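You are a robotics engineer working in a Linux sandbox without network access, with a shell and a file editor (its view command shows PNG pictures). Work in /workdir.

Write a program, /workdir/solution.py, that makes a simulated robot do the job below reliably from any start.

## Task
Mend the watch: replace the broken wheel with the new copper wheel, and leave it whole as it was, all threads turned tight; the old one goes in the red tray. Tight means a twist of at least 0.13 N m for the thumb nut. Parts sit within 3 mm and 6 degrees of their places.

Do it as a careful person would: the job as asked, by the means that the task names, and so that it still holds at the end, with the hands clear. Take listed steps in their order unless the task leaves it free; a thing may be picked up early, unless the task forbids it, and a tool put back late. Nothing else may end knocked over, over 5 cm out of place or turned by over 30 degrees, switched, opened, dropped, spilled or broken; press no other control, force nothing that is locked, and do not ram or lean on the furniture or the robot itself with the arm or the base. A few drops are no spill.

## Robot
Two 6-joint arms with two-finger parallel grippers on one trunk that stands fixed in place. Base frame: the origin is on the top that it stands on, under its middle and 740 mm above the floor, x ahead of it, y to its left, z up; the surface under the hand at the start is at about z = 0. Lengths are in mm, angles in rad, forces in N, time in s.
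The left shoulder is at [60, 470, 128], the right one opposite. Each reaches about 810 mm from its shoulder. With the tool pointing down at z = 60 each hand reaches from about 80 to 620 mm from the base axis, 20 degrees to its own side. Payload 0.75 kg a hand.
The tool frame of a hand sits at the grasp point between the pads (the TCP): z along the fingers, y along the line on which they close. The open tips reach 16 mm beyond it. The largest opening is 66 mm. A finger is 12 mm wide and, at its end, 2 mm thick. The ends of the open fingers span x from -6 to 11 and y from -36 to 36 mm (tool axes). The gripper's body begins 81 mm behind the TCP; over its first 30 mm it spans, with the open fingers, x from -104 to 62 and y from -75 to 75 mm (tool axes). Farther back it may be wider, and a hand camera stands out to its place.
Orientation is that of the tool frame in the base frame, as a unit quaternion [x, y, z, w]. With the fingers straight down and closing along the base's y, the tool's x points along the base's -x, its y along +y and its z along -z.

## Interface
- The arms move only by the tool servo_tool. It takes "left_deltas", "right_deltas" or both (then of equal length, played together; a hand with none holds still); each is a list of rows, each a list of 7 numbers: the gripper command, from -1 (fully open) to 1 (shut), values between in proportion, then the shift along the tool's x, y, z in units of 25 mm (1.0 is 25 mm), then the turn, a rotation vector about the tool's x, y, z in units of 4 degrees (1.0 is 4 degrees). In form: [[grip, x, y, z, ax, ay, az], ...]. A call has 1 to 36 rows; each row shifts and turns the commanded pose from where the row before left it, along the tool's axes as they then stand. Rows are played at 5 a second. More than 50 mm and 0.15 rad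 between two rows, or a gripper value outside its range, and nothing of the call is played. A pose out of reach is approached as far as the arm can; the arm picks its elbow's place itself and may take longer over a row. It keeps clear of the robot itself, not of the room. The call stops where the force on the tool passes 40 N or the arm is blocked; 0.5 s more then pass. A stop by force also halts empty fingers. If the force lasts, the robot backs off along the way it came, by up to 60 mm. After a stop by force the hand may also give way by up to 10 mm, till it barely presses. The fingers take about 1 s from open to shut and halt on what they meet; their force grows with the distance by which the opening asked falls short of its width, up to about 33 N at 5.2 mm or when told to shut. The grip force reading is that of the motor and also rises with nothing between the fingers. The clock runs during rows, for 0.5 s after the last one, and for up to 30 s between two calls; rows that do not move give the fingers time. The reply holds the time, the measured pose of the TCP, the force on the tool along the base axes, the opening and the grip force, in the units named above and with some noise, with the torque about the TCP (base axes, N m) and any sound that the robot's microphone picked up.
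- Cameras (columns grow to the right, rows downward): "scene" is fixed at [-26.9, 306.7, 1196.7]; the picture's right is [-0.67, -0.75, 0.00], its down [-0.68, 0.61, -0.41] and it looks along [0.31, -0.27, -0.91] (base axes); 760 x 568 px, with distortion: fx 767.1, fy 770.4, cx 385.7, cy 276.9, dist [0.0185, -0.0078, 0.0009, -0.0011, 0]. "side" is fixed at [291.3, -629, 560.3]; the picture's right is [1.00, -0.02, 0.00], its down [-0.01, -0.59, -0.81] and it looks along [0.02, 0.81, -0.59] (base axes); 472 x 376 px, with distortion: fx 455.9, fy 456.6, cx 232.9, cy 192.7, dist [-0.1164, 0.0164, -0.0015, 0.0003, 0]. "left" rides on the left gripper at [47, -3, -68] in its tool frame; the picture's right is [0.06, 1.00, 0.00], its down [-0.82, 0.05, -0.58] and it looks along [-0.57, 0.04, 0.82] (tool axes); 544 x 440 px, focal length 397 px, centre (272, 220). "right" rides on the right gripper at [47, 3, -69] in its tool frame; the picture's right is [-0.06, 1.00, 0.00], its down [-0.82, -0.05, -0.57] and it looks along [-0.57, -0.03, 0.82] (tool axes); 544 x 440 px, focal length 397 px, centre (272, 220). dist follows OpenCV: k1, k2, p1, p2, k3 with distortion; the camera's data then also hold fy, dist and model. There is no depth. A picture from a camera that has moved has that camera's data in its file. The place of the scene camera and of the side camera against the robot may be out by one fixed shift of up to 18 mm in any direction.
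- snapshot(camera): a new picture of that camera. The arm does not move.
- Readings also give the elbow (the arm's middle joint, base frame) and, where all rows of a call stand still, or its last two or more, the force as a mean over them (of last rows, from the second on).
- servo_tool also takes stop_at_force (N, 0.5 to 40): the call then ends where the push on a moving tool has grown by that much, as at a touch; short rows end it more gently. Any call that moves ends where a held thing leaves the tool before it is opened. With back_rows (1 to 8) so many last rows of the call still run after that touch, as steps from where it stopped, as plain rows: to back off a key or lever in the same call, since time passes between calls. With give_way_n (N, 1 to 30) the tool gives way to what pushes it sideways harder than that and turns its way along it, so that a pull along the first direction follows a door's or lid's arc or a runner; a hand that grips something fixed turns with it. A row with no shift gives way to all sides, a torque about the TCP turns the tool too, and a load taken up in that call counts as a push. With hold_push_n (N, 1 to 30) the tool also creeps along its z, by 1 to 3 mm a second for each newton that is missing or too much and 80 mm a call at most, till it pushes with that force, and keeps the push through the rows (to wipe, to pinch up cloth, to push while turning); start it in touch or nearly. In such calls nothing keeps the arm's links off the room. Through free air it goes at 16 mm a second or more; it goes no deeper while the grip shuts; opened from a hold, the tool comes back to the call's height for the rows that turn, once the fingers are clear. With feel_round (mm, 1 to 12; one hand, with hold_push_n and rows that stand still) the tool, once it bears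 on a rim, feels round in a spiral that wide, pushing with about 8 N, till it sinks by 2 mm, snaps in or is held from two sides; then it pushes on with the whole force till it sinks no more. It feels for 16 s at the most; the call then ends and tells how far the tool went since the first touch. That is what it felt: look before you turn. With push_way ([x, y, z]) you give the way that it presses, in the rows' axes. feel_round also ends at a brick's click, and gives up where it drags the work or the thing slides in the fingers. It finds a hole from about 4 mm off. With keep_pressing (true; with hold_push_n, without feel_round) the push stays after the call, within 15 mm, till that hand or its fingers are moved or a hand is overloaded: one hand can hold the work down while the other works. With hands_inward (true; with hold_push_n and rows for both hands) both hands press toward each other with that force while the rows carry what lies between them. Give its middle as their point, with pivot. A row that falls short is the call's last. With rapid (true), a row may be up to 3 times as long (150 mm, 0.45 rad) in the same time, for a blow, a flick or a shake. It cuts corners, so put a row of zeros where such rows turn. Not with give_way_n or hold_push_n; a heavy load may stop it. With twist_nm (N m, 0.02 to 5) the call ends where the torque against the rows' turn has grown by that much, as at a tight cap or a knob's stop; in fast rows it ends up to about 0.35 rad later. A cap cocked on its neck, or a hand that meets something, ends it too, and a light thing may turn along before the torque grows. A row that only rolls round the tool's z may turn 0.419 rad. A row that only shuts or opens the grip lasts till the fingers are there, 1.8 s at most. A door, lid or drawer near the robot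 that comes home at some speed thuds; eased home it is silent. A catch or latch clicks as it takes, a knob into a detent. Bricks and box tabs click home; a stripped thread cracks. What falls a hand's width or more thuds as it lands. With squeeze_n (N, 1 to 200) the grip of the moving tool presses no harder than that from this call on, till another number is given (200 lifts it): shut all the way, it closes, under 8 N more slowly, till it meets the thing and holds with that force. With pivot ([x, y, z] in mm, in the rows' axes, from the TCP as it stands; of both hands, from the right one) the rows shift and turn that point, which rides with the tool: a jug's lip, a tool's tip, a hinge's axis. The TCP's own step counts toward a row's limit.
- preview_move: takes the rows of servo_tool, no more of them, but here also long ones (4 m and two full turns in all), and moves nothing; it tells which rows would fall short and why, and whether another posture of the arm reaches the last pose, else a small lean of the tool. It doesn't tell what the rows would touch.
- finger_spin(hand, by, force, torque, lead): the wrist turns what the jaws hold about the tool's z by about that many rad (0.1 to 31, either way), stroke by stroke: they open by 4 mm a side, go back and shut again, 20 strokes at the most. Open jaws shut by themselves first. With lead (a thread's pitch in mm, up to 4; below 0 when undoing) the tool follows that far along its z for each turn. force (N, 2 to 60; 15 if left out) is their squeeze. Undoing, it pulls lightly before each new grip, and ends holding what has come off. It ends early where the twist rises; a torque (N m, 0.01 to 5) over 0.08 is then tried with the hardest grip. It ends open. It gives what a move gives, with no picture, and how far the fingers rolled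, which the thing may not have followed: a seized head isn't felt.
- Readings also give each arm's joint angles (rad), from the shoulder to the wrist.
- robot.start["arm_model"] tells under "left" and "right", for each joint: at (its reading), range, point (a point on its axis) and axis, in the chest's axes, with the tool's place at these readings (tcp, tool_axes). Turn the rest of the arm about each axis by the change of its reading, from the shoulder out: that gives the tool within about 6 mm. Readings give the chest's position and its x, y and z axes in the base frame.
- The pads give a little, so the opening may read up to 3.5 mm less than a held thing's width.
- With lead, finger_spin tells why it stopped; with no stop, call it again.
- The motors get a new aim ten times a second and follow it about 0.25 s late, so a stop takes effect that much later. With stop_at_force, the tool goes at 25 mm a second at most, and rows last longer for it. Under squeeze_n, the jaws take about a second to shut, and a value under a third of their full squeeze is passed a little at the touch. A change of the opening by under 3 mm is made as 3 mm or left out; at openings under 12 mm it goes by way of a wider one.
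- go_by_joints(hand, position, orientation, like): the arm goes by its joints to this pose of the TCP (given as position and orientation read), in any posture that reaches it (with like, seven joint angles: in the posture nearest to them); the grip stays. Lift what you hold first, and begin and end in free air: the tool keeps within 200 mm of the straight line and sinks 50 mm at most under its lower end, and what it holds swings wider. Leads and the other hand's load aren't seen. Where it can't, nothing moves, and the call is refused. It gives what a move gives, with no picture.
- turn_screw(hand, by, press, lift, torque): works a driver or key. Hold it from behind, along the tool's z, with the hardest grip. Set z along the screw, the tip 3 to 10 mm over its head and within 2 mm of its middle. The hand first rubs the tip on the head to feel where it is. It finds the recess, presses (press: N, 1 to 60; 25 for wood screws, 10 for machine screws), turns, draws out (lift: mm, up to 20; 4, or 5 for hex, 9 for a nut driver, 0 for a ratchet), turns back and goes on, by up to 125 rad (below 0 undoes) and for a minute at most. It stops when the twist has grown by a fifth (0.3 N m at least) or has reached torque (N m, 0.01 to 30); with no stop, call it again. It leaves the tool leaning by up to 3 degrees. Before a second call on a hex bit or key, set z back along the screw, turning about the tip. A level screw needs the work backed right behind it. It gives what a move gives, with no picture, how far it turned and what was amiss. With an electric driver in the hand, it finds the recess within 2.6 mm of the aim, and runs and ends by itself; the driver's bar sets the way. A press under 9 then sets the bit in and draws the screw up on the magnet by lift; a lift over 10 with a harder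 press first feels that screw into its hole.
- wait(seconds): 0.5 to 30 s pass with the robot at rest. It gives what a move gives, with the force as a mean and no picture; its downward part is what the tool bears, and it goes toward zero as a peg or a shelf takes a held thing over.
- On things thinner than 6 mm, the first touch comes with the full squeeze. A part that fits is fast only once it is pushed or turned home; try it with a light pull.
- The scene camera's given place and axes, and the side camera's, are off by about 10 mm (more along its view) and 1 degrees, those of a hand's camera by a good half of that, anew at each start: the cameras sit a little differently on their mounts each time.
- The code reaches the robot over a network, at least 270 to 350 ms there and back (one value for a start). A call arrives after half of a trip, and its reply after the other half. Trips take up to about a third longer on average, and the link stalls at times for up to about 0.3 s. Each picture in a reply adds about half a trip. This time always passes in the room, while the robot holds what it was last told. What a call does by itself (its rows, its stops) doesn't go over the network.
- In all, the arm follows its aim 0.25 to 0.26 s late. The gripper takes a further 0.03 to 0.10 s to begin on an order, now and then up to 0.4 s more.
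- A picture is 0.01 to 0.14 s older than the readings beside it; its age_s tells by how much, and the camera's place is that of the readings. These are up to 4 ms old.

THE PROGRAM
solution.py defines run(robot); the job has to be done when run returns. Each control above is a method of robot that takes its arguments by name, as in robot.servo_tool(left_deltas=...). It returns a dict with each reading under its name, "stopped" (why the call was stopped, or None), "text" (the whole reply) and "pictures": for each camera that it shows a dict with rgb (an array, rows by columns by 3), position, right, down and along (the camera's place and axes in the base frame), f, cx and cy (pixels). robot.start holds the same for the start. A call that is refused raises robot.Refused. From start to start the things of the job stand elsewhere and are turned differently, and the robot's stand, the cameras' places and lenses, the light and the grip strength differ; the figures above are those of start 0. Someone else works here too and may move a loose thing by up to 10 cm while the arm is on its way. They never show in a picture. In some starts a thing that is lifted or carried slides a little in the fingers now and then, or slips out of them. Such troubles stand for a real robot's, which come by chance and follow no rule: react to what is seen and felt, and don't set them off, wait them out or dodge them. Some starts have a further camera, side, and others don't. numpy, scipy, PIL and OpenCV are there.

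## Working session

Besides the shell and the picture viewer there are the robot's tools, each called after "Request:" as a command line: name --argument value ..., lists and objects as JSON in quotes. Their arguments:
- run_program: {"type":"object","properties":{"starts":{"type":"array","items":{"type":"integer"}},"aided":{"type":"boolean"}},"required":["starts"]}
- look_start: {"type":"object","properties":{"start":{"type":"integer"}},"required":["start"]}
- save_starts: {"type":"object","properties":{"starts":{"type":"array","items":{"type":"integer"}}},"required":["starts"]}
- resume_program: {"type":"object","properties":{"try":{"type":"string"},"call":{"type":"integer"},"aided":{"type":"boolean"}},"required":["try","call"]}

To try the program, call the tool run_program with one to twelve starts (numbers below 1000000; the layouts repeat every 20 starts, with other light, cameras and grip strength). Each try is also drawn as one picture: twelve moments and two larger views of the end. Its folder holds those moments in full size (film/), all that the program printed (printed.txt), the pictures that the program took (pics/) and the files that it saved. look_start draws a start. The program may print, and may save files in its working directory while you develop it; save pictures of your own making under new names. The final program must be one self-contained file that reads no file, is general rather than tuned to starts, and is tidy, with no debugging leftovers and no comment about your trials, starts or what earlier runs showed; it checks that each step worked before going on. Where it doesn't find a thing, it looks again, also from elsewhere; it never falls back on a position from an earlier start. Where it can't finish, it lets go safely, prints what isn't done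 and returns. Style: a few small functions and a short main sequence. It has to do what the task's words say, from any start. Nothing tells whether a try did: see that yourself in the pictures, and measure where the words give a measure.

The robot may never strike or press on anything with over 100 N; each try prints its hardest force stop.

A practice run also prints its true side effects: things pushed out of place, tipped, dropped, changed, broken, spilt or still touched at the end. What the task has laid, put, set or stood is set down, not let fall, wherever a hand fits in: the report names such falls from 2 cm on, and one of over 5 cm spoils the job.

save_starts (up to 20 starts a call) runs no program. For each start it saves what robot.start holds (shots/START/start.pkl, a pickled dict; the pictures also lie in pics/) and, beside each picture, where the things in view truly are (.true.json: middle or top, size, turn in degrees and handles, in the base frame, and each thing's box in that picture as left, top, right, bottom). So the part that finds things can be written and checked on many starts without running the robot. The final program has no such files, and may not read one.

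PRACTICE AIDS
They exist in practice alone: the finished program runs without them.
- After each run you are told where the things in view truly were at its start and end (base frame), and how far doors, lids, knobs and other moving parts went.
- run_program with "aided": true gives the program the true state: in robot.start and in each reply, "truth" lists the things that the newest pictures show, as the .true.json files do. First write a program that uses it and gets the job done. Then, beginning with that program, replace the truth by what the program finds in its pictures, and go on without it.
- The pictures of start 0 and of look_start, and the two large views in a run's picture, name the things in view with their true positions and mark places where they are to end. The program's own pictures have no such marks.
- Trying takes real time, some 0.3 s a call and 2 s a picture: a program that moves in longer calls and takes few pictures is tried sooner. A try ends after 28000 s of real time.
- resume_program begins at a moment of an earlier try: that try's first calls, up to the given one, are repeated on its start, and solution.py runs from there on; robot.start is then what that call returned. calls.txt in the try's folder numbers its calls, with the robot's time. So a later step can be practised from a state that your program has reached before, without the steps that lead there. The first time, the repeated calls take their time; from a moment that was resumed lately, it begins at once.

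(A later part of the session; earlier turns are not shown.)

```bash
cd /workdir; cat src/c_shapes.py src/d_arm.py
```

```text
# ---------------------------------------------------------------- shapes

def circle(radius, z, change, count, wall=0.0, centre=(0, 0, 0)):
    degrees = (np.arange(count) + 0.5) * 360 / count
    return Curve(polar(radius, degrees, z) + centre, polar(1, degrees + 90), polar(1, degrees), change, wall)


def lines(starts, ends, change, count, wall=0.0, across=None):
    """Straight edges; unless told otherwise, the way across them is level and to their right."""
    starts, ends = np.atleast_2d(starts, ends)
    share = (np.arange(count) + 0.5) / count
    points = (starts[:, None] + share[:, None] * (ends - starts)[:, None]).reshape(-1, 3)
    along = np.repeat((ends - starts) / norm(ends - starts, axis=1)[:, None], count, 0)
    return Curve(points, along, np.cross(along, UP) if across is None else np.array(across, float), change, wall)


def outline(corners, change, count, wall=0.0):
    return lines(corners[:-1], corners[1:], change, count, wall)


def moved(curves, frame):
    turn = frame[:3, :3].T
    return [Curve(place(frame, c.points), c.along @ turn, c.across @ turn, c.change, c.wall) for c in curves]


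def merged(curves):
    """One curve from several of the same kind."""
    return Curve(*(np.concatenate([curve[field] for curve in curves]) for field in range(3)), *curves[0][3:])


def cogs(teeth, colour):
    """The toothed edge of a wheel of module 2, with a tooth along x."""
    radius = teeth + np.array([-2.25, 0, 1.8, 1.8, 0, -2.25])
    flanks = np.degrees(np.array([-1.56, -1.32, -0.54, 0.54, 1.32, 1.56]) / radius)
    corners = polar(np.tile(radius, teeth), (np.arange(teeth)[:, None] * 360 / teeth + flanks).ravel(), 4.4)
    return outline(np.r_[corners, corners[:1]], -colour, 1, 4.4)


def hand_shape(colour, neck, widest, half, tip):
    side = np.array([[18, 1.9, 2.5], [neck, 1.9, 2.5], [widest, half, 2.5], [tip, 0, 2.5]])
    return [circle(9, 9.7, -colour, 60, 9.7), outline(np.r_[side * [1, -1, 1], side[-2::-1]], -colour, 10, 2.3)]


def tray_shape():
    starts = np.array([[50, -30, 20], [40, 40, 20], [-50, 30, 20], [-40, -40, 20.0]])
    return [lines(starts, starts * [[1, -1, 1], [-1, 1, 1], [1, -1, 1], [-1, 1, 1]], -RED, 50, 20)]


def finger_corners(opening, side):
    """Tip corners (near, far, outer) and two points up the finger (far inner, near outer), from the tips."""
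    corners = np.array([[8.2, 0, 0], [-1.6, 0, 0], [8.2, 2, 0], [-17.9, 4.55, -45], [16.4, 19.3, -40]])
    return (corners + [0, opening / 2, 0]) * [1, side, 1]


def finger_edges(opening):
    curves = []
    for side in (1, -1):
        near, far, outer, far_up, outer_up = finger_corners(opening, side)
        curves += [lines(near + 0.12 * (far - near), far + 0.12 * (near - far), BRIGHT, 14, across=(0, -side, 0)),
                   lines(far + 0.05 * (far_up - far), far_up, BRIGHT, 25, across=(0, -side, 0)),
                   lines(outer + 0.05 * (outer_up - outer), outer_up, BRIGHT, 25, across=(1, side, 0))]
    return curves


def finger_hull(opening, side):
    near, far, outer, far_up, outer_up = finger_corners(opening, side)
    return np.array([near, far, outer, far + 1.4 * (far_up - far), outer + 1.4 * (outer_up - outer)]) + TIP * UP


def dial_rims(z):
    return [circle(86, z, WARM - BRIGHT, 180), circle(40, z, BRIGHT - WARM, 90)]


def dial_stages(z):
    """The stages that fit the dial with its face at this height: rims and hours, then all its print."""
    def ticks(degrees, inner, outer, count):
        return lines(polar(inner, degrees, z), polar(outer, degrees, z), "line", count)

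    hours = ticks(np.arange(30, 360, 30), 74, 78.5, 5)
    marks = [outline(np.array([[64.6, -7, z], [81.7, 0, z], [64.6, 7, z], [64.6, -7, z]]), -RED, 12)]
    fine = [merged([circle(42, z, "line", 90), circle(60, z, "line", 150), circle(83, z, "line", 120),
                    ticks(np.arange(0, 360, 6), 79.8, 81.5, 2), hours])]
    return staged(dial_rims(z) + marks + [hours], 20, 12, 6) + staged(fine + marks, 3, 2, 1.5)


def red_mark(view, centre, otherwise=None):
    """The heading of the red mark at XII on a dial whose face has this centre."""
    ring = view.sample(view.project(centre + polar([[67], [70], [73]], np.arange(360))))
    red = gaussian_filter1d(np.log(ring).mean(0) @ CRIMSON, 2, mode="wrap")
    return red.argmax() if red.max() > np.median(red) + 0.08 else otherwise


STUDS = (60, 180, -60)
CASE = [circle(88.75, 30, -WARM, 120), circle(84.8, 11.55, WARM, 160),
        merged([circle(6.5, 31.35, -WARM, 30, 19.8, polar(72, stud)) for stud in STUDS]),
        merged([circle(3, 31.35, WARM, 14, 0, polar(72, stud)) for stud in STUDS])]
CENTRE_WHEEL = moved([cogs(24, WARM), merged([circle(3.7, 4.4, WARM, 16, 0, polar(14.7, 14.8 + 60 * hole))
                                              for hole in range(6)])], pose(11.8 * UP))
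WATCH_RINGS = [(12, 35, -BRIGHT / 2), (46, 82, BRIGHT), (92, 104, -BRIGHT / 2)]


# ---------------------------------------------------------------- arms

class Trouble(Exception):
    """A step did not work."""


JOINTS = [0, 1, 3, 4, 5, 6]
LEVERS = np.array([500, 500, 400, 200, 200, 100.0])
FRICTION = np.array([3.5, 14, 5.4, 2, 2, 3.2]) * 1e-3
ROLL = 2.95      # rad that the wrist may roll either way
STRETCH = 603    # the farthest that the wrist gets from the shoulder
REACH = 560      # how far out the hand works with ease
FAR = 565        # from here on the arm is too straight for fine moves
OPEN = 66


class Arm:
    """One arm, steered in the frame of the watch.

    The joints' readings are off, so every sight of the watch refits their offsets and the arm's
    place. The joints also sag and stick, so fine moves lead them by as much, which is refitted too.
    """

    def __init__(self, robot, side):
        self.robot, self.side = robot, side
        model, chest = robot.start["arm_model"][side], np.array(robot.start["chest position"])
        self.signs = np.ones(6) if side == "left" else np.array([-1, 1, 1, -1, 1, -1])
        self.zero = np.array(model["at"])[JOINTS] * self.signs
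        self.pivots = np.array(model["point"])[JOINTS] + chest
        self.axes = np.array(model["axis"])[JOINTS] * self.signs[:, None]
        self.axes /= norm(self.axes, axis=1)[:, None]
        self.tool_at_zero = pose(model["tcp"] + chest, Rotation.from_matrix(np.transpose(model["tool_axes"])).as_matrix())
        self.home = pointing_down(self.pivots[0] * [1, 1, 0] + [260, 0, 190], 0)
        self.sag, self.friction = np.array([0, 20, 5.6, 0, 0, 0]) * 1e-3, FRICTION
        self.base, self.offsets = np.eye(4), np.zeros(6)
        self.doubt = spread([0.035] * 6, 0, 0, 2, 0.003, 0.003, 0, [0.008] * 3)
        self.load, self.held, self.width = None, None, OPEN
        self.note(robot.start)
        self.command, self.anchored = self.reading, False
        self.mount = inv(self.reading) @ camera_of(robot.start["pictures"][side])

    # -- kinematics

    def forward(self, joints, slopes=False):
        frame, axes, pivots = np.eye(4), [], []
        for axis, pivot, angle in zip(self.axes, self.pivots, joints - self.zero):
            axes.append(frame[:3, :3] @ axis)
            pivots.append(place(frame, pivot))
            turn = cv2.Rodrigues(axis * angle)[0]
            frame = frame @ pose(pivot - turn @ pivot, turn)
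        frame = frame @ self.tool_at_zero
        return (frame, np.hstack([np.cross(axes, frame[:3, 3] - pivots), axes]).T) if slopes else frame

    def inverse(self, goal, joints):
        """The joints for a pose, drawn in towards the shoulder if it is too far."""
        wrist = place(goal @ inv(self.tool_at_zero), self.pivots[4]) - self.pivots[1]
        excess = max(0, 1 - np.sqrt(STRETCH ** 2 - wrist[2] ** 2) / norm(wrist[:2]))
        goal = pose(-excess * wrist * [1, 1, 0]) @ goal
        for _ in range(40):
            frame, slopes = self.forward(joints, True)
            step = np.linalg.solve(slopes, gap(frame, goal))
            joints = joints + step * min(1.0, 0.3 / (abs(step).max() + 1e-12))
            joints[2] = max(joints[2], 0.3)
            if abs(step).max() < 1e-6:
                break
        return joints

    def joints_for(self, tool):
        """The readings at which the tool truly has this pose."""
        return self.inverse(inv(self.base) @ tool, self.joints + self.offsets) - self.offsets

    def lag(self, joints):
        """How far the joints sag and stick there. After a stop the robot makes up for the sag itself."""
        scale = np.ones(6)
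        scale[1] = norm((self.forward(joints)[:3, 3] - self.pivots[0])[:2]) / 500
        return scale * self.sag * self.anchored, scale * self.friction

    def holding(self, joints):
        """The commanded pose that holds these joints without pushing."""
        return self.forward(joints - self.lag(joints)[0])

    @property
    def tool(self):
        return self.base @ self.forward(self.joints + self.offsets)

    @property
    def tips(self):
        return place(self.tool, TIP * UP)

    @property
    def shoulder(self):
        return place(self.base, self.pivots[0]) * [1, 1, 0]

    def reach(self, points):
        return norm((points - self.shoulder)[..., :2], axis=-1)

    def bearing(self, point):
        return np.degrees(np.arctan2(*(point - self.shoulder)[1::-1]))

    # -- readings and pictures

    def note(self, reply):
        """Take the readings; the tool's pose sharpens those of the joints."""
        self.reply, self.opening = reply, reply[self.side + "_opening"]
        self.reading = pose(reply[self.side + "_position"], Rotation.from_quat(reply[self.side + "_orientation"]).as_matrix())
        coarse = np.array(reply[self.side + "_joint angles"])[JOINTS] * self.signs
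        frame, slopes = self.forward(coarse, True)
        weight = np.array([15, 15, 15, 1500, 1500, 1500.0])
        self.joints = coarse + np.linalg.lstsq(np.vstack([slopes * weight[:, None], 1500 * np.eye(6)]),
                                               np.r_[gap(frame, self.reading) * weight, np.zeros(6)], rcond=None)[0]

    def look(self):
        view = View(self.robot.snapshot(camera=self.side)["pictures"][self.side], self.tool @ self.mount)
        for side in (1, -1):
            view.hide(place(self.tool, finger_hull(self.opening, side)))
        return view

    def find_mount(self):
        """Fix where the camera sits on the hand from the outline of the open fingers."""
        view = View(self.robot.snapshot(camera=self.side)["pictures"][self.side], self.mount)
        stages = staged(finger_edges(self.opening), 60, 45, 30, 20, 12, 8, 5, 3, 2)
        tips = best(fit(view, stages, pose((x, y, TIP + z)), spread([8] * 3, [0.007] * 3))
                    for x in (-7, 0, 7) for y in (-7, 0, 7) for z in (-8, 0, 8))
        if tips.share < 0.7:
            raise Trouble(f"the {self.side} camera does not show the fingers")
        self.mount = pose(TIP * UP) @ inv(tips.pose) @ self.mount

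    def loosen(self, slack):
        """Allow for the watch having slid by about this much."""
        self.doubt = self.doubt + spread([0] * 6, slack, slack, 0, 0, 0, min(slack / 100, 0.05), [0] * 3)

    def corrected(self, change):
        """Joint offsets, base and camera mount after this change of them."""
        about_tips = pose(TIP * UP, change[12:]) @ pose(-TIP * UP)
        return self.offsets + change[:6], pose(change[6:9], change[9:12]) @ self.base, about_tips @ self.mount

    def sight(self, view, stages, share, starts):
        """Find this share of the watch's edges in a view, and correct the arm by them (a Kalman filter)."""
        def apparent(change):
            offsets, base, mount = self.corrected(change)
            return gap(np.eye(4), view.camera @ inv(base @ self.forward(self.joints + offsets) @ mount))

        doubt = self.doubt + spread([0.001] * 6, 0.5, 0.5, 0.1, 0, 0, 0.002, [0] * 3)
        slope = np.array([apparent(1e-5 * axis) for axis in np.eye(15)]).T / 1e-5
        expected = slope @ doubt @ slope.T
        seen = best((fit(view, stages, np.eye(4), expected, start) for start in starts), share + 0.15)
        if seen.count < 30 or seen.share < share:
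            return False
        gain, change = doubt @ slope.T @ inv(expected), np.zeros(15)
        self.doubt = doubt - gain @ (expected - seen.doubt) @ gain.T
        for _ in range(3):
            change += gain @ (gap(np.eye(4), seen.pose) - apparent(change))
        self.offsets, self.base, self.mount = self.corrected(change)
        view.camera = self.tool @ self.mount
        return True

    # -- motion

    def play(self, commands, **options):
        """Send the commanded pose through these poses, one a row. Tells whether it ran to the end."""
        for first in range(0, len(commands), 36):
            path = [self.command] + commands[first:first + 36]
            steps = [gap(np.eye(4), inv(a) @ b) for a, b in zip(path, path[1:])]
            rows = [np.r_[1 - 2 * self.width / OPEN, step[:3] / 25, np.degrees(step[3:]) / 4].tolist() for step in steps]
            reply = self.robot.servo_tool(**{self.side + "_deltas": rows}, **options)
            self.command, stopped = path[-1], reply["stopped"] or ""
            self.note(reply)
            if stopped:
                self.command, self.anchored = self.forward(self.joints), False
            if self.load and ("left the tool" in stopped or self.opening < self.load.width - 5):
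                part, self.load = self.load, None
                fallen = self.tool @ self.held
                part.pose, part.astray = upright(fallen[:3, 3] * [1, 1, 0], heading(fallen)), True
                raise Trouble(f"the {part.name} slipped out of the fingers")
            if stopped and "twist_nm" not in options:
                raise Trouble(f"the {self.side} arm was stopped: {stopped}")
            if stopped:
                return False
        return True

    def anchor(self):
        """Tell the arm its commanded pose outright: the sum of the rows drifts, and a stop loses it."""
        if not self.anchored:
            self.anchored = True
            self.command = self.holding(self.joints)
        self.note(self.robot.go_by_joints(hand=self.side, position=self.command[:3, 3].tolist(),
                                          orientation=Rotation.from_matrix(self.command[:3, :3]).as_quat().tolist(),
                                          like=self.reply[self.side + "_joint angles"]))

    def go(self, tool, stride=20.0):
        """Move straight to a pose, give or take some millimetres, rolling the way the wrist allows."""
        first, last = self.inverse(self.command, self.joints), self.joints_for(tool)
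        unrolled = first[5] + last[0] - first[0]
        roll = np.clip(wrap(last[5], 2 * np.pi), -ROLL, ROLL) - unrolled
        step = gap(self.command, self.holding(np.r_[last[:5], unrolled]))
        rows = int(max(norm(step[:3]) / stride, (norm(step[3:]) + abs(roll)) / 0.13)) + 1
        commands, joints = [], first
        for share in np.linspace(0, 1, rows + 1)[1:]:
            joints = self.inverse(nudged(self.command, step * share), joints)
            commands.append(self.forward(joints + [0, 0, 0, 0, 0, share * roll]))
        self.play(commands + commands[-1:])

    def rise(self, height):
        """Go straight up to this height of the fingertips, and set the tool upright on the way."""
        if self.tips[2] < height - 12:
            self.go(pointing_down([*self.tips[:2], height], heading(self.tool) + 180))
        if not self.anchored:
            self.anchor()

    def travel(self, tool, height):
        """Go up to this height of the fingertips, across, and down to a pose."""
        drop, step = height - place(tool, TIP * UP)[2], gap(self.tool, tool)
        if norm(step[:2]) > 25 or norm(step[3:]) > 0.3:
            self.rise(height)
            self.go(raised(tool, max(drop, 0)), 30)
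            self.anchor()
            if drop < 5:
                return
        self.go(tool, 30)

    def glide(self, tool, free=True):
        """Move straight and gently, leading each joint by its friction. Moves in free air refit the lead."""
        start, first, goal = self.tool, self.joints, self.joints_for(tool)
        step, (sag, friction) = gap(start, tool), self.lag(goal)
        way = np.sign(goal - first) * (abs(goal - first) * LEVERS > 0.2)
        before, lead = self.inverse(self.command, first), way * friction
        aims = [before + share * (first + 0.75 * lead - sag - before) for share in (0.7, 1)]
        for share in np.sin(np.linspace(0, np.pi / 2, 7 + int(norm(step[:3]) / 6 + norm(step[3:]) / 0.1))[1:]):
            aims.append(self.joints_for(nudged(start, step * share)) + min(1, 0.75 + share / 2) * lead - sag)
        self.play([self.forward(aim) for aim in aims + [aims[-1], goal - sag]])
        if free and self.anchored:
            miss = abs(way) * np.clip(self.joints - goal, -0.012, 0.012)
            self.sag = self.sag + 0.3 * miss
            self.friction = np.clip(self.friction - 0.06 * way * miss, 0.5 * FRICTION, 1.6 * FRICTION)

    def settle(self, tool, level, upward, span=0):
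        """Glide till the tool is within these tolerances, also at span from its axis."""
        for tries in range(7):
            miss, slack = gap(self.tool, tool), 1 + tries / 8
            high, leaning = abs(miss[2]) > upward * slack, norm(miss[3:5]) > 0.025 * slack
            if np.hypot(norm(miss[:2]), span * miss[5]) < level * slack and not high and not leaning:
                break
            if tries > 1 and high and self.reply[self.side + "_contact_force"][2] > 10:
                raise Trouble(f"something is in the way of the {self.side} hand")
            self.glide(tool if high else raised(tool, -miss[2]))

    def line_up(self, tool, span):
        """Come down to a pose till the drift of a descent is known. Gives the aim that cancels it."""
        aim = tool
        for tries in range(5):
            self.settle(raised(tool, 6), 0.6, 2.5, span)
            self.glide(aim, free=False)
            miss = gap(self.tool, tool) * [1, 1, 0, 0, 0, 1]
            aim = nudged(aim, 0.7 * miss)
            if np.hypot(norm(miss[:2]), span * miss[5]) < 0.6 + tries / 10:
                break
        return aim

    def roll(self, to, width, stride=0.41, shift=0.0, **options):
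        """Set the fingers, stop pushing, shift upwards, and roll the wrist alone to this angle.

        No row before the roll may turn at all, or a twist stop would watch that row's axis.
        """
        self.width, turn = width, to - self.joints[5]
        still = pose(self.holding(self.joints)[:3, 3] + shift * UP, self.command[:3, :3])
        angles = np.linspace(0, turn, int(abs(turn) / stride) + 2)
        return self.play([self.command] + [still @ pose(turn=-UP * angle) for angle in angles], **options)

    def set_fingers(self, width):
        self.width = min(width, OPEN)
        self.play([self.command])
```

```bash
cd /workdir; cat src/e_parts.py src/f_bench.py
```

```text
# ---------------------------------------------------------------- parts

ALL_ROUND = tuple(range(0, 360, 15))


@dataclass(eq=False)
class Part:
    """A loose thing. Its own frame lies at the middle of its foot."""

    name: str
    looks: list                 # for each way that it can look, the stages that fit its edges
    patterns: list              # how to spot it, on the table first
    radius: float
    height: float
    period: float               # it looks the same after this turn
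    width: float = 0            # between the shut fingers
    handle: tuple = (0, 0, 3)   # where the fingertips go
    seat: np.ndarray = None     # its place in the watch
    depth: float = 0            # how far above the seat it comes free
    facing: float = 0           # where the hand's camera looks when the part is gripped at its seat
    turns: tuple = (0,)         # the turns from its last heading at which to look for it
    proof: int = 66             # how many of its edge points have to be found to know it anywhere
    pose: np.ndarray = None
    astray: bool = False        # whether it was lost hold of, and may lie anywhere and aslant
    misses: int = 0             # how often it was sought or reached for in vain since it was last held

    def at(self, frame, within=3):
        return norm(gap(self.pose, frame)[:3]) < within

    @property
    def mounted(self):
        """Whether it is on its post."""
        if self.seat is None:
            return False
        miss = gap(self.seat, self.pose)
        return norm(miss[:2]) < 3 and -4 < miss[2] < self.depth - 2

    def may_rest(self, frame):
        """Whether it can lie so: fairly level, and on the watch, or else on the board or the table."""
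        out = norm(frame[:2, 3])
        return frame[2, 2] > 0.8 and (6 if out < 92 else -7) < frame[2, 3] < (75 if out < 85 + self.radius else 15)

    def hull(self, frame):
        """Points round its edges and foot when it has this pose."""
        edges = np.concatenate([curve.points for curve in self.looks[0][0][0]])
        return place(frame, np.r_[edges, edges * [1, 1, 0]])

    def fit(self, view, guess, doubt, start=None):
        return best((fit(view, stages, guess, doubt, start) for stages in self.looks), 0.8)

    def turned(self, frame, degrees):
        """The pose that looks the same as frame and heads most nearly this way."""
        return frame @ upright((0, 0, 0), self.period * round(wrap(degrees - heading(frame)) / self.period))


def patch(colour, radius):
    """The patterns that spot a round patch of colour."""
    return [[(0, 0.85 * radius, colour), (radius + 6, radius + 12, -colour)]]


def small_part(name, curves, colour, body, *sizes, **details):
    return Part(name, [staged(curves, 14, 8, 4, 3)], patch(colour, body), *sizes, **details)


def thumb_nut(stud):
    """Its edge is knurled, and its wall may mirror the ground so that only the top stands out."""
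    looks = [staged([circle(10.1, 10.2, -WARM, 100, wall)], 14, 8, 5, 4.5) for wall in (10.2, 0)]
    return Part("thumb nut", looks, patch(WARM, 10), 11, 10, 1, width=19.5,
                seat=upright(polar(72, stud, 40)), depth=10, facing=stud, proof=72)


def wheel(name, colour):
    """Its teeth only draw a fit in from nearby; from farther off it is first fitted as a plain disc."""
    teeth, disc = [cogs(20, colour)], [circle(20, 4.4, -colour, 80, 4.4)]
    looks = [staged(teeth, 14, 8, 4, 3), staged(disc, 14, 10) + staged(teeth, 8, 4, 3)]
    return Part(name, looks, patch(colour, 20), 22, 9, 18, width=13, handle=(0, 0, 8),
                seat=upright(polar(44, 105, 11.8), 6), depth=15, facing=-75, turns=(0, 6, 12), proof=63)


def watch_parts():
    """The cap, the minute hand, the hour hand, the three nuts and the dial."""
    cap = small_part("cap", [circle(7.85, 8.9, -WARM, 80, 8.9)], WARM, 8, 8, 12, 1, width=14.8,
                     seat=upright(62 * UP), depth=6, proof=57)
    minute = small_part("minute hand", hand_shape(-WARM, 47, 50.5, 4.8, 58.7), -WARM, 9, 50, 10, 360, width=17.5,
                        seat=upright(51 * UP), depth=17, turns=ALL_ROUND, proof=75)
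    hour = small_part("hour hand", hand_shape(-BRIGHT, 27.4, 33.1, 7.3, 45.3), -BRIGHT, 9, 40, 10, 360, width=17.5,
                      seat=upright(41 * UP, -120), depth=27, facing=-90, turns=ALL_ROUND)
    cream = 2 * WARM + BRIGHT
    dial = Part("dial", [dial_stages(8), staged(dial_rims(8), 40, 24, 12) + dial_stages(8)[1:]],
                [[(46, 82, cream), (92, 104, -cream)], WATCH_RINGS], 86, 8, 360,
                width=44.6, handle=(0, 63, 2.5), seat=upright(32 * UP), depth=16, turns=(0, -10, 10))
    return [cap, minute, hour, *map(thumb_nut, STUDS), dial]


def find(view, part, half, levels):
    """Fit a part in a view: where it is thought to be, or else within half of there on one of these levels."""
    tilt = 0.2 if part.astray and part.period > 1 else 0.015

    def trial(guess, depth, proof):
        found = part.fit(view, guess, spread(5, 5, depth, tilt, tilt, 0.15))
        clear = found.count >= (35 if found.share > 0.9 else max(35, proof))
        likely = abs(found.pose[2, 3] - guess[2, 3]) < 3 * depth and (part.may_rest(found.pose) or not part.astray)
        return found if clear and likely else found._replace(share=0.0)

    found = trial(part.pose, 3, 0)
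    if found.share < 0.65 or part.seat is None:
        middle, proof = part.height / 2 * UP, part.astray * (part.proof - 5 * part.misses)
        places = [spot - middle for level in levels for rings in part.patterns
                  for spot in spots(view, rings, [*part.pose[:2, 3], level] + middle, half)]
        found = best([found] + [trial(upright(foot, heading(part.pose) + turn), 4, proof)
                                for foot in places for turn in part.turns])
    if found.share > 0.5:
        part.pose = found.pose
    return found.share > 0.5


# ---------------------------------------------------------------- looking

HIGH = 98   # fingertips at this height carry a part clear over the watch
LOW = 50    # and at this one over all else
BOARD = 115
CELL = 4
LEVELS = (0, 12, 28, 44, 58)   # the heights at which a part may lie on the watch


def shifts(most, step):
    ticks = range(-most, most + 1, step)
    return sorted((pose((x, y, 0)) for x in ticks for y in ticks), key=lambda shift: norm(shift[:2, 3]))


NEARBY = shifts(6, 3)


class Bench:
    """The arms and what they know: where the watch and the parts are, and where the table is bare."""

    def __init__(self, robot):
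        self.robot = robot
        self.arms = [Arm(robot, "left"), Arm(robot, "right")]
        self.scene_frame = np.eye(4)
        self.stack = watch_parts()
        self.cap, self.minute, self.hour, *self.nuts, self.dial = self.stack
        self.old, self.new = wheel("broken wheel", -RED), wheel("copper wheel", RED)
        self.tray = Part("red tray", [staged(tray_shape(), 24, 12, 6, 3)], [[(0, 36, RED), (66, 74, -RED)]],
                         64, 20, 180, turns=ALL_ROUND[:12])
        self.things = [*self.stack, self.old, self.new, self.tray]
        for part in self.things:
            part.pose = upright((0, 0, 0)) if part.seat is None else part.seat
        self.post_turn = 0.0
        self.cells, self.bare, self.booked = None, False, {}

    def use(self, arm):
        """Send the arms other than this one home."""
        for other in self.arms:
            home = other.base @ other.home
            if other is not arm and norm(gap(other.tool, home)[:3]) > 40:
                other.rise(HIGH)
                other.go(home, 40)
        return arm

    def arm_for(self, point, wanted=None):
        return wanted if wanted and wanted.reach(point) < REACH + 15 else min(self.arms, key=lambda arm: arm.reach(point))

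    def overviews(self):
        """Views of the table: by the fixed camera with the arms out of its way, and then by the hands."""
        self.use(None)
        picture = self.robot.snapshot(camera="scene")["pictures"]["scene"]
        yield View(picture, self.scene_frame @ camera_of(picture))
        for x, y in ((170, 270), (170, 70), (330, 270)):
            for arm in self.arms:
                self.use(arm).travel(arm.base @ pointing_down((x, y * np.sign(arm.pivots[0, 1]), 190), 0), HIGH)
                yield arm.look()

    # -- the watch

    def find_watch(self):
        """Find the watch and the red mark at XII from afar, and make its frame the one to work in."""
        for view in self.overviews():
            for centre in spots(view, WATCH_RINGS, place(self.scene_frame, (330, 0, 40)), 300):
                mark = red_mark(view, centre)
                guess = upright(centre - 40 * UP, mark or 0)
                found = fit(view, dial_stages(40)[2:], guess, spread(4, 4, 1, 0.01, 0.01, 0.06))
                if found.share > 0.28 and mark is not None:
                    change = inv(upright(found.pose[:3, 3] * [1, 1, 0], heading(found.pose)))
                    self.scene_frame = change @ self.scene_frame
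                    for arm in self.arms:
                        arm.base = change @ arm.base
                    return
        raise Trouble("the watch is not to be seen")

    def watch_views(self, arm):
        """Views of the whole watch from three sides and from above."""
        towards = arm.bearing(np.zeros(3))
        arm.width = OPEN
        for turn, back, height in ((0, 70, 130), (-70, 50, 110), (70, 50, 110), (0, 0, 110)):
            self.use(arm).travel(pointing_down(polar(-back, towards + turn, height), towards + turn), height)
            yield arm.look()

    def calibrate(self, arm):
        arm.loosen(20)
        for view in self.watch_views(arm):
            starts = [None] + [upright(centre - 40 * UP, twist) for centre in spots(view, WATCH_RINGS, 40 * UP, 70, 1)
                               for twist in (0, -8, 8)]
            if not arm.sight(view, dial_stages(40), 0.7, starts + NEARBY):
                raise Trouble(f"the {arm.side} camera does not find the dial")

    def landmarks(self, arm):
        """The edges of the watch that are in sight, and the share of them that has to be found."""
        if self.dial.mounted and not self.dial.astray:
            return dial_stages(40)[1:], 0.7
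        wheel = moved(CENTRE_WHEEL, upright((0, 0, 0), self.post_turn))
        return staged(wheel if arm.load is self.dial else wheel + CASE, 10, 5, 3, 2), 0.42

    def observe(self, arm, needed=True):
        """A view by the arm's camera. It measures the load and, over the watch, corrects the arm.

        If the watch is needed and is not where it was, it is looked for farther off.
        """
        view = arm.look()
        if arm.load:
            self.gauge(arm, view)
        if norm(arm.tips[:2]) > 95:
            return view
        for slack, starts in ((1, NEARBY), (10, shifts(24, 4)))[:1 + needed]:
            doubt = arm.doubt
            arm.loosen(slack)
            if arm.sight(view, *self.landmarks(arm), starts):
                return view
            arm.doubt = doubt
        if needed:
            raise Trouble("the watch is not where it was")
        return view

    def gauge(self, arm, view):
        """Measure how the load sits in the fingers, and leave it out of the view. Tells whether it was seen."""
        part, axes, guess = arm.load, np.kron(np.eye(2), arm.tool[:3, :3]), arm.tool @ arm.held
        doubt = spread(3, 3, 3, 0.03, 0.03, 0.05) if part is self.dial else spread(2, 0.4, 1.2, 0.01, 0.03, 0.06)
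        starts = [raised(guess, -slide) for slide in (0, 3, 6)] + [shift @ guess for shift in NEARBY[1:9]]
        starts += [guess @ upright((0, 0, 0), turn) for turn in (-8, 8, -16, 16, -24, 24) if part.period == 360]
        found = best((part.fit(view, guess, axes @ doubt @ axes.T, start) for start in starts), 0.75)
        if found.share > 0.45:
            arm.held = inv(arm.tool) @ found.pose
        if part is not self.dial:
            view.hide(part.hull(arm.tool @ arm.held))
        return found.share > 0.45

    # -- the table

    def survey(self, view):
        """Note which cells of the table are bare in this view."""
        self.cells, colours, seen = view.from_above(np.zeros(3), 520, CELL)
        watch = (abs(self.cells[..., :2]).max(-1) < BOARD) | (norm(self.cells - [135, 0, 0], axis=-1) < 45)
        seen &= norm(self.cells - view.camera[:3, 3], axis=-1) < 1.7 * view.camera[2, 3]
        sample = seen & ~watch & (norm(self.cells, axis=-1) < 330)
        if sample.any():
            tint = colours - np.median(colours[sample], axis=0)
            plain = (abs(tint @ WARM) < 0.13) & (abs(tint @ RED) < 0.13) & (tint @ BRIGHT > -0.6)
            plain &= abs((tint - cv2.blur(tint, (3, 3))) @ BRIGHT) < 0.1
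            self.bare = np.where(seen, plain, self.bare) & ~watch

    def room_for(self, part, arms, margin):
        """The cells where these arms can stand a part, with this margin round it and the fingers."""
        room = max(part.radius, 18) + margin
        free = distance_transform_edt(self.bare) * CELL > room
        others = [(thing.pose[:3, 3], thing.radius) for thing in self.things if thing is not part and thing.pose[2, 3] < 8]
        others += [(spot, thing.radius) for thing, spot in self.booked.items() if thing is not part]
        for centre, radius in others:
            free &= norm((self.cells - centre)[..., :2], axis=-1) > room + radius
        for arm in arms:
            ahead = place(inv(arm.base), self.cells)[..., 0]
            free &= (arm.reach(self.cells) > 240) & (arm.reach(self.cells) < REACH - 5) & (ahead > 120) & (ahead < 440)
        return self.cells[free]

    def book(self, part, arms):
        """Book the free spot nearest to a part's seat, looking the table over till there is one."""
        views = self.overviews()
        while not len(cells := self.room_for(part, arms, 14)) and (view := next(views, None)):
            self.survey(view)
        if not len(cells) and not len(cells := self.room_for(part, arms, 3)):
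            raise Trouble(f"there is no room on the table for the {part.name}")
        self.booked[part] = cells[norm(cells - part.seat[:3, 3], axis=1).argmin()]

    # -- the parts

    def guesses(self, part):
        """Poses within reach at which the overviews show something like a part."""
        last, middle = part.pose, part.height / 2 * UP
        for view in self.overviews():
            for spot in spots(view, part.patterns[0], last[:3, 3] * [1, 1, 0] + middle, 200 if part in self.stack else 480, 3):
                guess = upright(spot - middle, red_mark(view, spot, heading(last)) if part is self.dial else heading(last))
                taken = any(thing.at(guess, 15) for thing in self.things if thing is not part)
                if abs(spot[:2]).max() > BOARD - 10 and self.arm_for(spot).reach(spot) < REACH + 30 and not taken:
                    yield guess

    def glimpses(self, part):
        """Poses at which a part seems to lie on the watch."""
        for view in self.watch_views(self.arm_for(np.zeros(3))):
            trial = replace(part, pose=upright((0, 0, 0), heading(part.pose)))
            if find(self.without_others(view, part), trial, BOARD, LEVELS):
                yield trial.pose

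    def without_others(self, view, part):
        """The view with the other small parts left out, which could be taken for this one."""
        for thing in self.things:
            if thing is not part and thing.radius < 12:
                view.hide(thing.hull(thing.pose))
        return view

    def grip_for(self, arm, part, yaw=None):
        """The pose of the tool that grips a part where it is.

        Far out, the tool leans to spare the arm's reach; so it does on a nut that is to go far out.
        """
        centre, offset = place(part.pose, part.handle), 1.0 if part in self.nuts and part.mounted else 2.5
        if yaw is None:
            yaw = self.yaw_for(arm, part)
        beyond = wrap(arm.joints_for(pointing_down(centre, yaw))[5], 2 * np.pi)
        yaw -= np.degrees(beyond - np.clip(beyond, -ROLL, ROLL))
        lean = polar(np.interp(arm.reach(centre), [FAR, FAR + 15], [0, 0.04]), arm.bearing(centre))
        if part in self.nuts and not part.mounted and arm.reach(part.seat[:3, 3]) > FAR:
            lean = polar(0.11, yaw)
        return pose(centre, np.cross(lean - part.astray * part.pose[:3, 2], UP)) @ pointing_down(polar(offset, yaw), yaw)

    def yaw_for(self, arm, part):
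        """Where the hand's camera looks in the grip. Near the watch the fingers shut along its rim."""
        dodge = (0, 35, -35)[part.misses % 3] * (part.astray and part is not self.dial)
        if part.period == 360:
            return part.facing + heading(part.pose) - heading(part.seat) + dodge
        if part.mounted:
            return part.facing
        x, y = part.pose[:2, 3]
        return dodge + (np.degrees(np.arctan2(y, x)) if np.hypot(x, y) < BOARD else heading(arm.base))

    def hover(self, arm, part, height, needed=True):
        """Bring the hand this high over the place where a part is thought to be, and look, past any load."""
        if not arm.load:
            arm.width = part.width + 15 if 0 < part.width < 30 else OPEN
        aside = pose((height / 3 + (6 if part is self.tray else -9), 40 if arm.load else 0, 0))
        self.use(arm).travel(raised(self.grip_for(arm, part), height) @ aside, HIGH)
        return self.observe(arm, needed)

    def inspect(self, arm, part):
        """Look at a part on its post. The first look tells how it has to be turned in the end."""
        untouched = part.pose is part.seat
        there = find(self.hover(arm, part, part.depth + 22), part, 3, [part.pose[2, 3]])
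        if untouched:
            part.pose = part.seat = upright(part.seat[:3, 3], heading(part.pose))
        return there or untouched

    def search(self, arm, part, height):
        """Look for a loose part from this high above it. From so near, a turn of the dial would not show."""
        distance, half = norm(part.pose[:2, 3]), 20 if part is self.dial and not part.astray else 60
        view = self.hover(arm, part, max(height, (HIGH - 12 - part.pose[2, 3]) * (distance < BOARD)), False)
        return find(self.without_others(view, part), part, half, LEVELS if distance < BOARD + 45 else [0])

    def close_in(self, part, wanted):
        """Look at a part till it is where it was thought to be. Gives the arm that then hangs over it."""
        arm = self.arm_for(place(part.pose, part.handle), wanted)
        if part is self.tray:
            return arm if self.search(arm, part, 100) else None
        near = norm(arm.tips - place(part.pose, part.handle)) < 45
        for height in (75, 28, 28, 28)[int(near):]:
            if part.mounted and not part.astray:
                return arm if self.inspect(arm, part) else None
            expected = self.grip_for(arm, part)
            if not self.search(arm, part, height):
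                return None
            change = gap(expected, self.grip_for(arm, part))
            if height < 75 and norm(change[:3]) < 12 and norm(change[3:]) < 0.3:
                return arm
        return None

    def locate(self, part, wanted=None):
        """Find a part, also if it was moved or has fallen. Gives the arm that then hangs over it."""
        last = part.pose
        on_watch = self.glimpses(part) if part.astray and norm(last[:2, 3]) < BOARD + 60 else ()
        for guess in chain([last, upright(last[:3, 3] * [1, 1, 0], heading(last))], on_watch, self.guesses(part)):
            part.pose = guess
            arm = self.close_in(part, wanted)
            if arm:
                return arm
            part.pose = last
        part.misses += 1
        raise Trouble(f"the {part.name} is not to be seen")
```

```bash
cd /workdir; cat src/g_job.py
```

```text
# ---------------------------------------------------------------- handling

THREAD = 6              # turns, of 1 mm each, that a nut has on its stud
STROKE = ROLL / np.pi   # turns in one sweep of the wrist
TIGHT = 0.18            # N m


class Job(Bench):
    """The steps of the work. Each checks itself, raises Trouble if it failed, and can then be tried again."""

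    # -- holding

    def grasp(self, arm, part):
        tool = self.grip_for(arm, part)
        part.misses += 1
        arm.settle(raised(tool, part.height + 2), 1.8, 4)
        arm.settle(tool, 1.2, 1.3)
        arm.set_fingers(0)
        self.hold(arm, part)

    def hold(self, arm, part):
        """Check that the shut fingers have the part, which they have drawn to their middle."""
        if abs(arm.opening - part.width) > 2.5:
            raise Trouble(f"the fingers missed the {part.name}")
        held = inv(arm.tool) @ part.pose
        part.misses = 0
        arm.load, arm.held = part, pose((0, -place(held, part.handle)[1], 0)) @ held

    def release(self, arm, astray=False):
        """Stop pushing, open the fingers, and draw them off the part."""
        part, arm.load = arm.load, None
        stands = arm.tool @ arm.held
        part.pose, part.astray = upright(stands[:3, 3], heading(stands)), astray
        arm.play([arm.holding(arm.joints)] * 2)
        arm.set_fingers(part.width + (22 if part is self.dial else 14))
        arm.glide(raised(arm.tool, 22))

    def lift(self, arm, height):
        """Draw the load straight up till its foot is at this height."""
        goal = raised(arm.tool, height - (arm.tool @ arm.held)[2, 3])
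        for beyond in (5, 10, 15):
            if arm.tool[2, 3] < goal[2, 3]:
                arm.glide(raised(goal, beyond), free=False)
        if arm.tool[2, 3] < goal[2, 3]:
            raise Trouble(f"the {arm.load.name} does not come free")

    def pull(self, arm, height):
        """Lift what was just gripped. If it sticks, or the watch comes along with the cap, leave it as it was."""
        gripping = arm.tool
        try:
            self.lift(arm, height)
            if arm.load is self.cap and self.cap.mounted:
                self.observe(arm)
        except Trouble:
            if arm.load:
                arm.glide(gripping, free=False)
                self.release(arm, astray=True)
            raise

    def take(self, part, wanted=None):
        """Take a part off the watch, or up from wherever it lies. Gives the arm that holds it."""
        arm = self.locate(part, wanted)
        free = part.seat[2, 3] + part.depth if part.mounted else part.pose[2, 3] + 3
        self.grasp(arm, part)
        if part.mounted and part in self.nuts:
            self.unscrew(arm, part)
        self.pull(arm, free + 2)
        part.pose = raised(part.pose, 200)
        if not self.gauge(arm, arm.look()):
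            raise Trouble(f"the {part.name} does not sit well in the fingers")
        return arm

    def carry(self, arm, tool):
        """Carry the load to a pose, as low as the things on the way allow."""
        way = np.linspace((arm.tool @ arm.held)[:2, 3], (tool @ arm.held)[:2, 3], 30)
        self.use(arm).travel(tool, HIGH if norm(way, axis=1).min() < BOARD + arm.load.radius else LOW)

    def tool_over(self, arm, point):
        return upright(point, heading(pointing_down((0, 0, 0), heading(arm.base)) @ arm.held)) @ inv(arm.held)

    def set_down(self, arm, point):
        """Stand the load on a point, by touch."""
        self.carry(arm, raised(self.tool_over(arm, point), 24))
        self.observe(arm)
        tool = self.tool_over(arm, point)
        arm.glide(raised(tool, 7))
        for depth in (-4, -9, -14):
            arm.glide(raised(tool, depth), free=False)
            height = arm.tool[2, 3] - tool[2, 3]
            if height > depth + 2.5 and (height < 5 or depth < -4):
                break
        if height > 7:
            self.bare = self.bare & (norm((self.cells - point)[..., :2], axis=-1) > 20)
            self.booked.pop(arm.load, None)
            self.lift(arm, LOW - 15)
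            raise Trouble(f"something is in the way of the {arm.load.name}")
        self.release(arm)

    def park(self, arm, arms=None):
        """Stand the load on its booked spot, or on a new one if that is out of reach."""
        part, arms = arm.load, arms or [arm]
        if part not in self.booked or any(each.reach(self.booked[part]) > REACH for each in arms):
            self.book(part, arms)
        self.set_down(arm, self.booked[part])

    def fetch(self, part, arm):
        """Get a part into this arm's fingers, by way of the table if only the other arm reaches it."""
        first = self.take(part, arm)
        if first is not arm:
            self.park(first, self.arms)
            if self.take(part, arm) is not arm:
                raise Trouble(f"the {part.name} lies out of the {arm.side} arm's reach")

    # -- nuts

    def regrip(self, arm, nut, roll):
        """Open the fingers, roll the wrist back, and centre it on the nut."""
        arm.load = None
        arm.roll(roll, nut.width + 14)
        arm.settle(self.grip_for(arm, nut, heading(arm.tool) + 180), 2, 1.5)

    def stroke(self, arm, nut, way, **options):
        """Turn a nut by one sweep of the wrist, up (1) or down (-1). Tells whether it turned to the end."""
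        self.regrip(arm, nut, -way * ROLL)
        ending = way < 0 and nut.at(nut.seat, 1.1)
        done = arm.roll(way * ROLL, 0, 0.2 if ending else 0.41, 1 if way > 0 else -4, **options)
        height = nut.pose[2, 3] - nut.seat[2, 3] + way * (ROLL + way * arm.joints[5]) / (2 * np.pi)
        nut.pose = raised(nut.seat, np.clip(height, 0, THREAD))
        self.hold(arm, nut)
        return done

    def unscrew(self, arm, nut):
        """Undo a nut till it is seen to stand above its thread."""
        for _ in range(3):
            for _ in range(int((THREAD + 0.4 - max(0, nut.pose[2, 3] - nut.seat[2, 3])) / STROKE) + 1):
                self.stroke(arm, nut, 1)
            self.observe(arm, needed=False)
            nut.pose = raised(nut.seat, (arm.tool @ arm.held)[2, 3] - nut.seat[2, 3])
            if nut.pose[2, 3] > nut.seat[2, 3] + THREAD - 1:
                return
        raise Trouble("a thumb nut does not come off")

    def withstands(self, arm, nut):
        """Twist a nut down slowly. Tells whether it withstood the full torque."""
        self.regrip(arm, nut, 0.0)
        turned = arm.roll(-0.9, 0, 0.03, -4, twist_nm=TIGHT)
        self.hold(arm, nut)
        return not turned

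    def tighten(self, arm, nut):
        """Run a nut down till it bears, twist it tight, and try it once more."""
        for _ in range(11):
            if not self.stroke(arm, nut, -1, twist_nm=0.1) and self.withstands(arm, nut) and self.withstands(arm, nut):
                return
        raise Trouble("a thumb nut does not get tight")

    # -- building up

    def rehearse(self, arm, part):
        """Look at the open case from where a part will be put in, and see how the centre wheel is turned."""
        tool = self.grip_for(arm, replace(part, pose=part.seat))
        self.use(arm).width = OPEN
        for height in (70, 40):
            arm.travel(raised(tool, height), HIGH)
            view = arm.look()
            if not arm.sight(view, staged(CASE, 14, 8, 4, 2), 0.5, NEARBY + shifts(24, 6)):
                arm.loosen(10)
                raise Trouble("the open case is not to be seen")
            found = best(fit(view, staged(CENTRE_WHEEL, 6, 3, 2), upright((0, 0, 0), self.post_turn + turn),
                             spread(0.5, 0.5, 0.5, 0.005, 0.005, 0.1)) for turn in (0, -7.5, 7.5, -15, 15))
            if found.share > 0.5:
                self.post_turn = heading(found.pose)

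    def aim(self, arm, goal):
        """The pose of the tool that brings the load to a goal, or to one that looks the same."""
        part = arm.load
        if part.period < 360:
            goal = part.turned(goal, heading(pointing_down((0, 0, 0), part.facing) @ arm.held))
        return goal @ inv(arm.held)

    def lower(self, arm, tool, depth):
        """Push the load gently over its post and home. Tells whether it went."""
        snaps = arm.load is self.cap
        for beyond in (-4, -8, -12, -16, -20, -24) if snaps else (depth - 7, -4, -8)[int(depth < 8):]:
            arm.glide(raised(tool, beyond), free=False)
            height = arm.tool[2, 3] - tool[2, 3]
            if "snap" in (arm.reply.get("heard") or "") if snaps else height < 2 and beyond < 0:
                return True
            if height > depth - (0.5 if snaps else 1.5):
                return False
        return False

    def insert(self, arm, goal):
        """Measure the load and the watch from just above, and lower the load to its goal."""
        part = arm.load
        depth = part.seat[2, 3] + part.depth - goal[2, 3]
        self.carry(arm, raised(self.aim(arm, goal), depth + 18))
        for _ in range(4):
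            arm.glide(raised(self.aim(arm, goal), depth + 9), free=False)
            self.observe(arm, needed=part is not self.dial)
            over = arm.line_up(raised(self.aim(arm, goal), depth + 3), 100 * (part is self.dial))
            if self.lower(arm, raised(over, -depth - 3), depth):
                return
        self.lift(arm, goal[2, 3] + depth + 2)
        raise Trouble(f"the {part.name} does not go on")

    def check(self, arm, part, goal):
        """See that a part that was let go sits at its goal."""
        part.pose = goal = part.turned(goal, heading(part.pose))
        view = arm.look() if part is self.dial else self.hover(arm, part, 24)
        found = part.fit(view, goal, spread(0.8, 0.8, 3, 0.015, 0.015, 0.08))
        miss = gap(goal, found.pose)
        part.pose = found.pose
        if found.share < 0.35 or norm(miss[:2]) > 2 or not -3 < miss[2] < 1.6 or (part.period == 360 and abs(miss[5]) > 0.07):
            part.astray = True
            raise Trouble(f"the {part.name} does not sit in its place")

    # -- steps

    def prepare(self):
        """Learn the arms, find the things, and book a place on the table for each part."""
        for arm in self.arms:
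            arm.anchor()
        self.use(None)
        for arm in self.arms:
            arm.find_mount()
        self.find_watch()
        for arm in self.arms:
            self.calibrate(arm)
        self.survey(next(self.overviews()))
        for thing in (self.tray, self.new):
            thing.pose = upright((0, 0, 0))
            thing.pose = next(self.guesses(thing), thing.pose)
            if thing.at(np.eye(4)):
                raise Trouble(f"the {thing.name} is not to be seen")
        self.book(self.old, self.arms)
        self.booked[self.new] = self.booked[self.old]
        for part in (self.dial, self.minute, self.hour, self.cap, *self.nuts):
            self.book(part, [self.arm_for(place(part.seat, part.handle))])

    def take_off(self, part):
        self.park(self.take(part))

    def discard(self, part):
        arm = self.locate(self.tray)
        self.fetch(part, arm)
        if self.locate(self.tray, arm) is not arm:
            raise Trouble("the red tray was moved")
        self.set_down(arm, self.tray.pose[:3, 3] + 4 * UP)
        view = self.hover(arm, self.tray, 100)
        seen = find(view, self.tray, 60, [0]) and find(view, part, 40, [3])
        if not seen or any(abs(place(inv(self.tray.pose), part.pose[:3, 3])) > [35, 25, 9]):
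            raise Trouble(f"the {part.name} does not lie in the red tray")

    def put_on(self, part):
        arm, goal = self.arm_for(place(part.seat, part.handle)), part.seat
        if part.astray:
            self.take_off(part)
        if not self.dial.mounted:
            self.rehearse(arm, part)
        if part is self.new:
            goal = goal @ upright((0, 0, 0), -1.2 * self.post_turn)
        if part in self.nuts:
            goal = raised(goal, THREAD)
        self.fetch(part, arm)
        if part in (self.hour, self.minute):
            self.insert(arm, upright((0, 0, 0), self.post_turn) @ goal)
            if abs(self.post_turn) > 2:
                arm.glide(arm.tool @ arm.held @ upright((0, 0, 0), -self.post_turn) @ inv(arm.held), free=False)
                self.post_turn = 0.0
        else:
            self.insert(arm, goal)
        self.release(arm)
        self.check(arm, part, goal)

    def screw_on(self, nut):
        arm = self.arm_for(nut.seat[:3, 3])
        if arm.reach(nut.seat[:3, 3]) > FAR:
            nut.facing = arm.bearing(nut.seat[:3, 3])
        self.locate(nut, arm)
        if not nut.at(nut.seat, THREAD - 1):
            self.put_on(nut)
        self.grasp(arm, nut)
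        self.tighten(arm, nut)
        self.release(arm)
        self.check(arm, nut, nut.seat)

    def withdraw(self):
        self.use(None)

    def free_hand(self, arm):
        """Leave a load on its post or stand it on the table, and bring the fingers clear."""
        part = arm.load
        if part and replace(part, pose=arm.tool @ arm.held).mounted:
            self.release(arm, astray=True)
        elif part:
            self.park(arm)
        elif arm.tips[2] < HIGH - 12:
            arm.set_fingers(max(33, arm.opening + 14))
            arm.glide(raised(arm.tool, 20), free=False)
        arm.rise(HIGH)

    def let_go(self):
        for arm in self.arms:
            for _ in range(3):
                with suppress(Trouble, self.robot.Refused):
                    self.free_hand(arm)
                    break

    def steps(self):
        return [(self.prepare,), *((self.take_off, part) for part in self.stack), (self.discard, self.old),
                (self.put_on, self.new), (self.put_on, self.dial), *((self.screw_on, nut) for nut in self.nuts),
                (self.put_on, self.hour), (self.put_on, self.minute), (self.put_on, self.cap), (self.withdraw,)]


def attempt(job, step, *parts):
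    """Do a step, starting it afresh after trouble. Tells whether it worked."""
    for _ in range(8):
        try:
            step(*parts)
            return True
        except (Trouble, job.robot.Refused) as trouble:
            print(f"Trouble: {trouble}")
            job.let_go()
    return False


def run(robot):
    job = Job(robot)
    steps = job.steps()
    while steps and attempt(job, *steps[0]):
        del steps[0]
    for step, *parts in steps:
        print("Not done:", step.__name__.replace("_", " "), *(part.name for part in parts))
```

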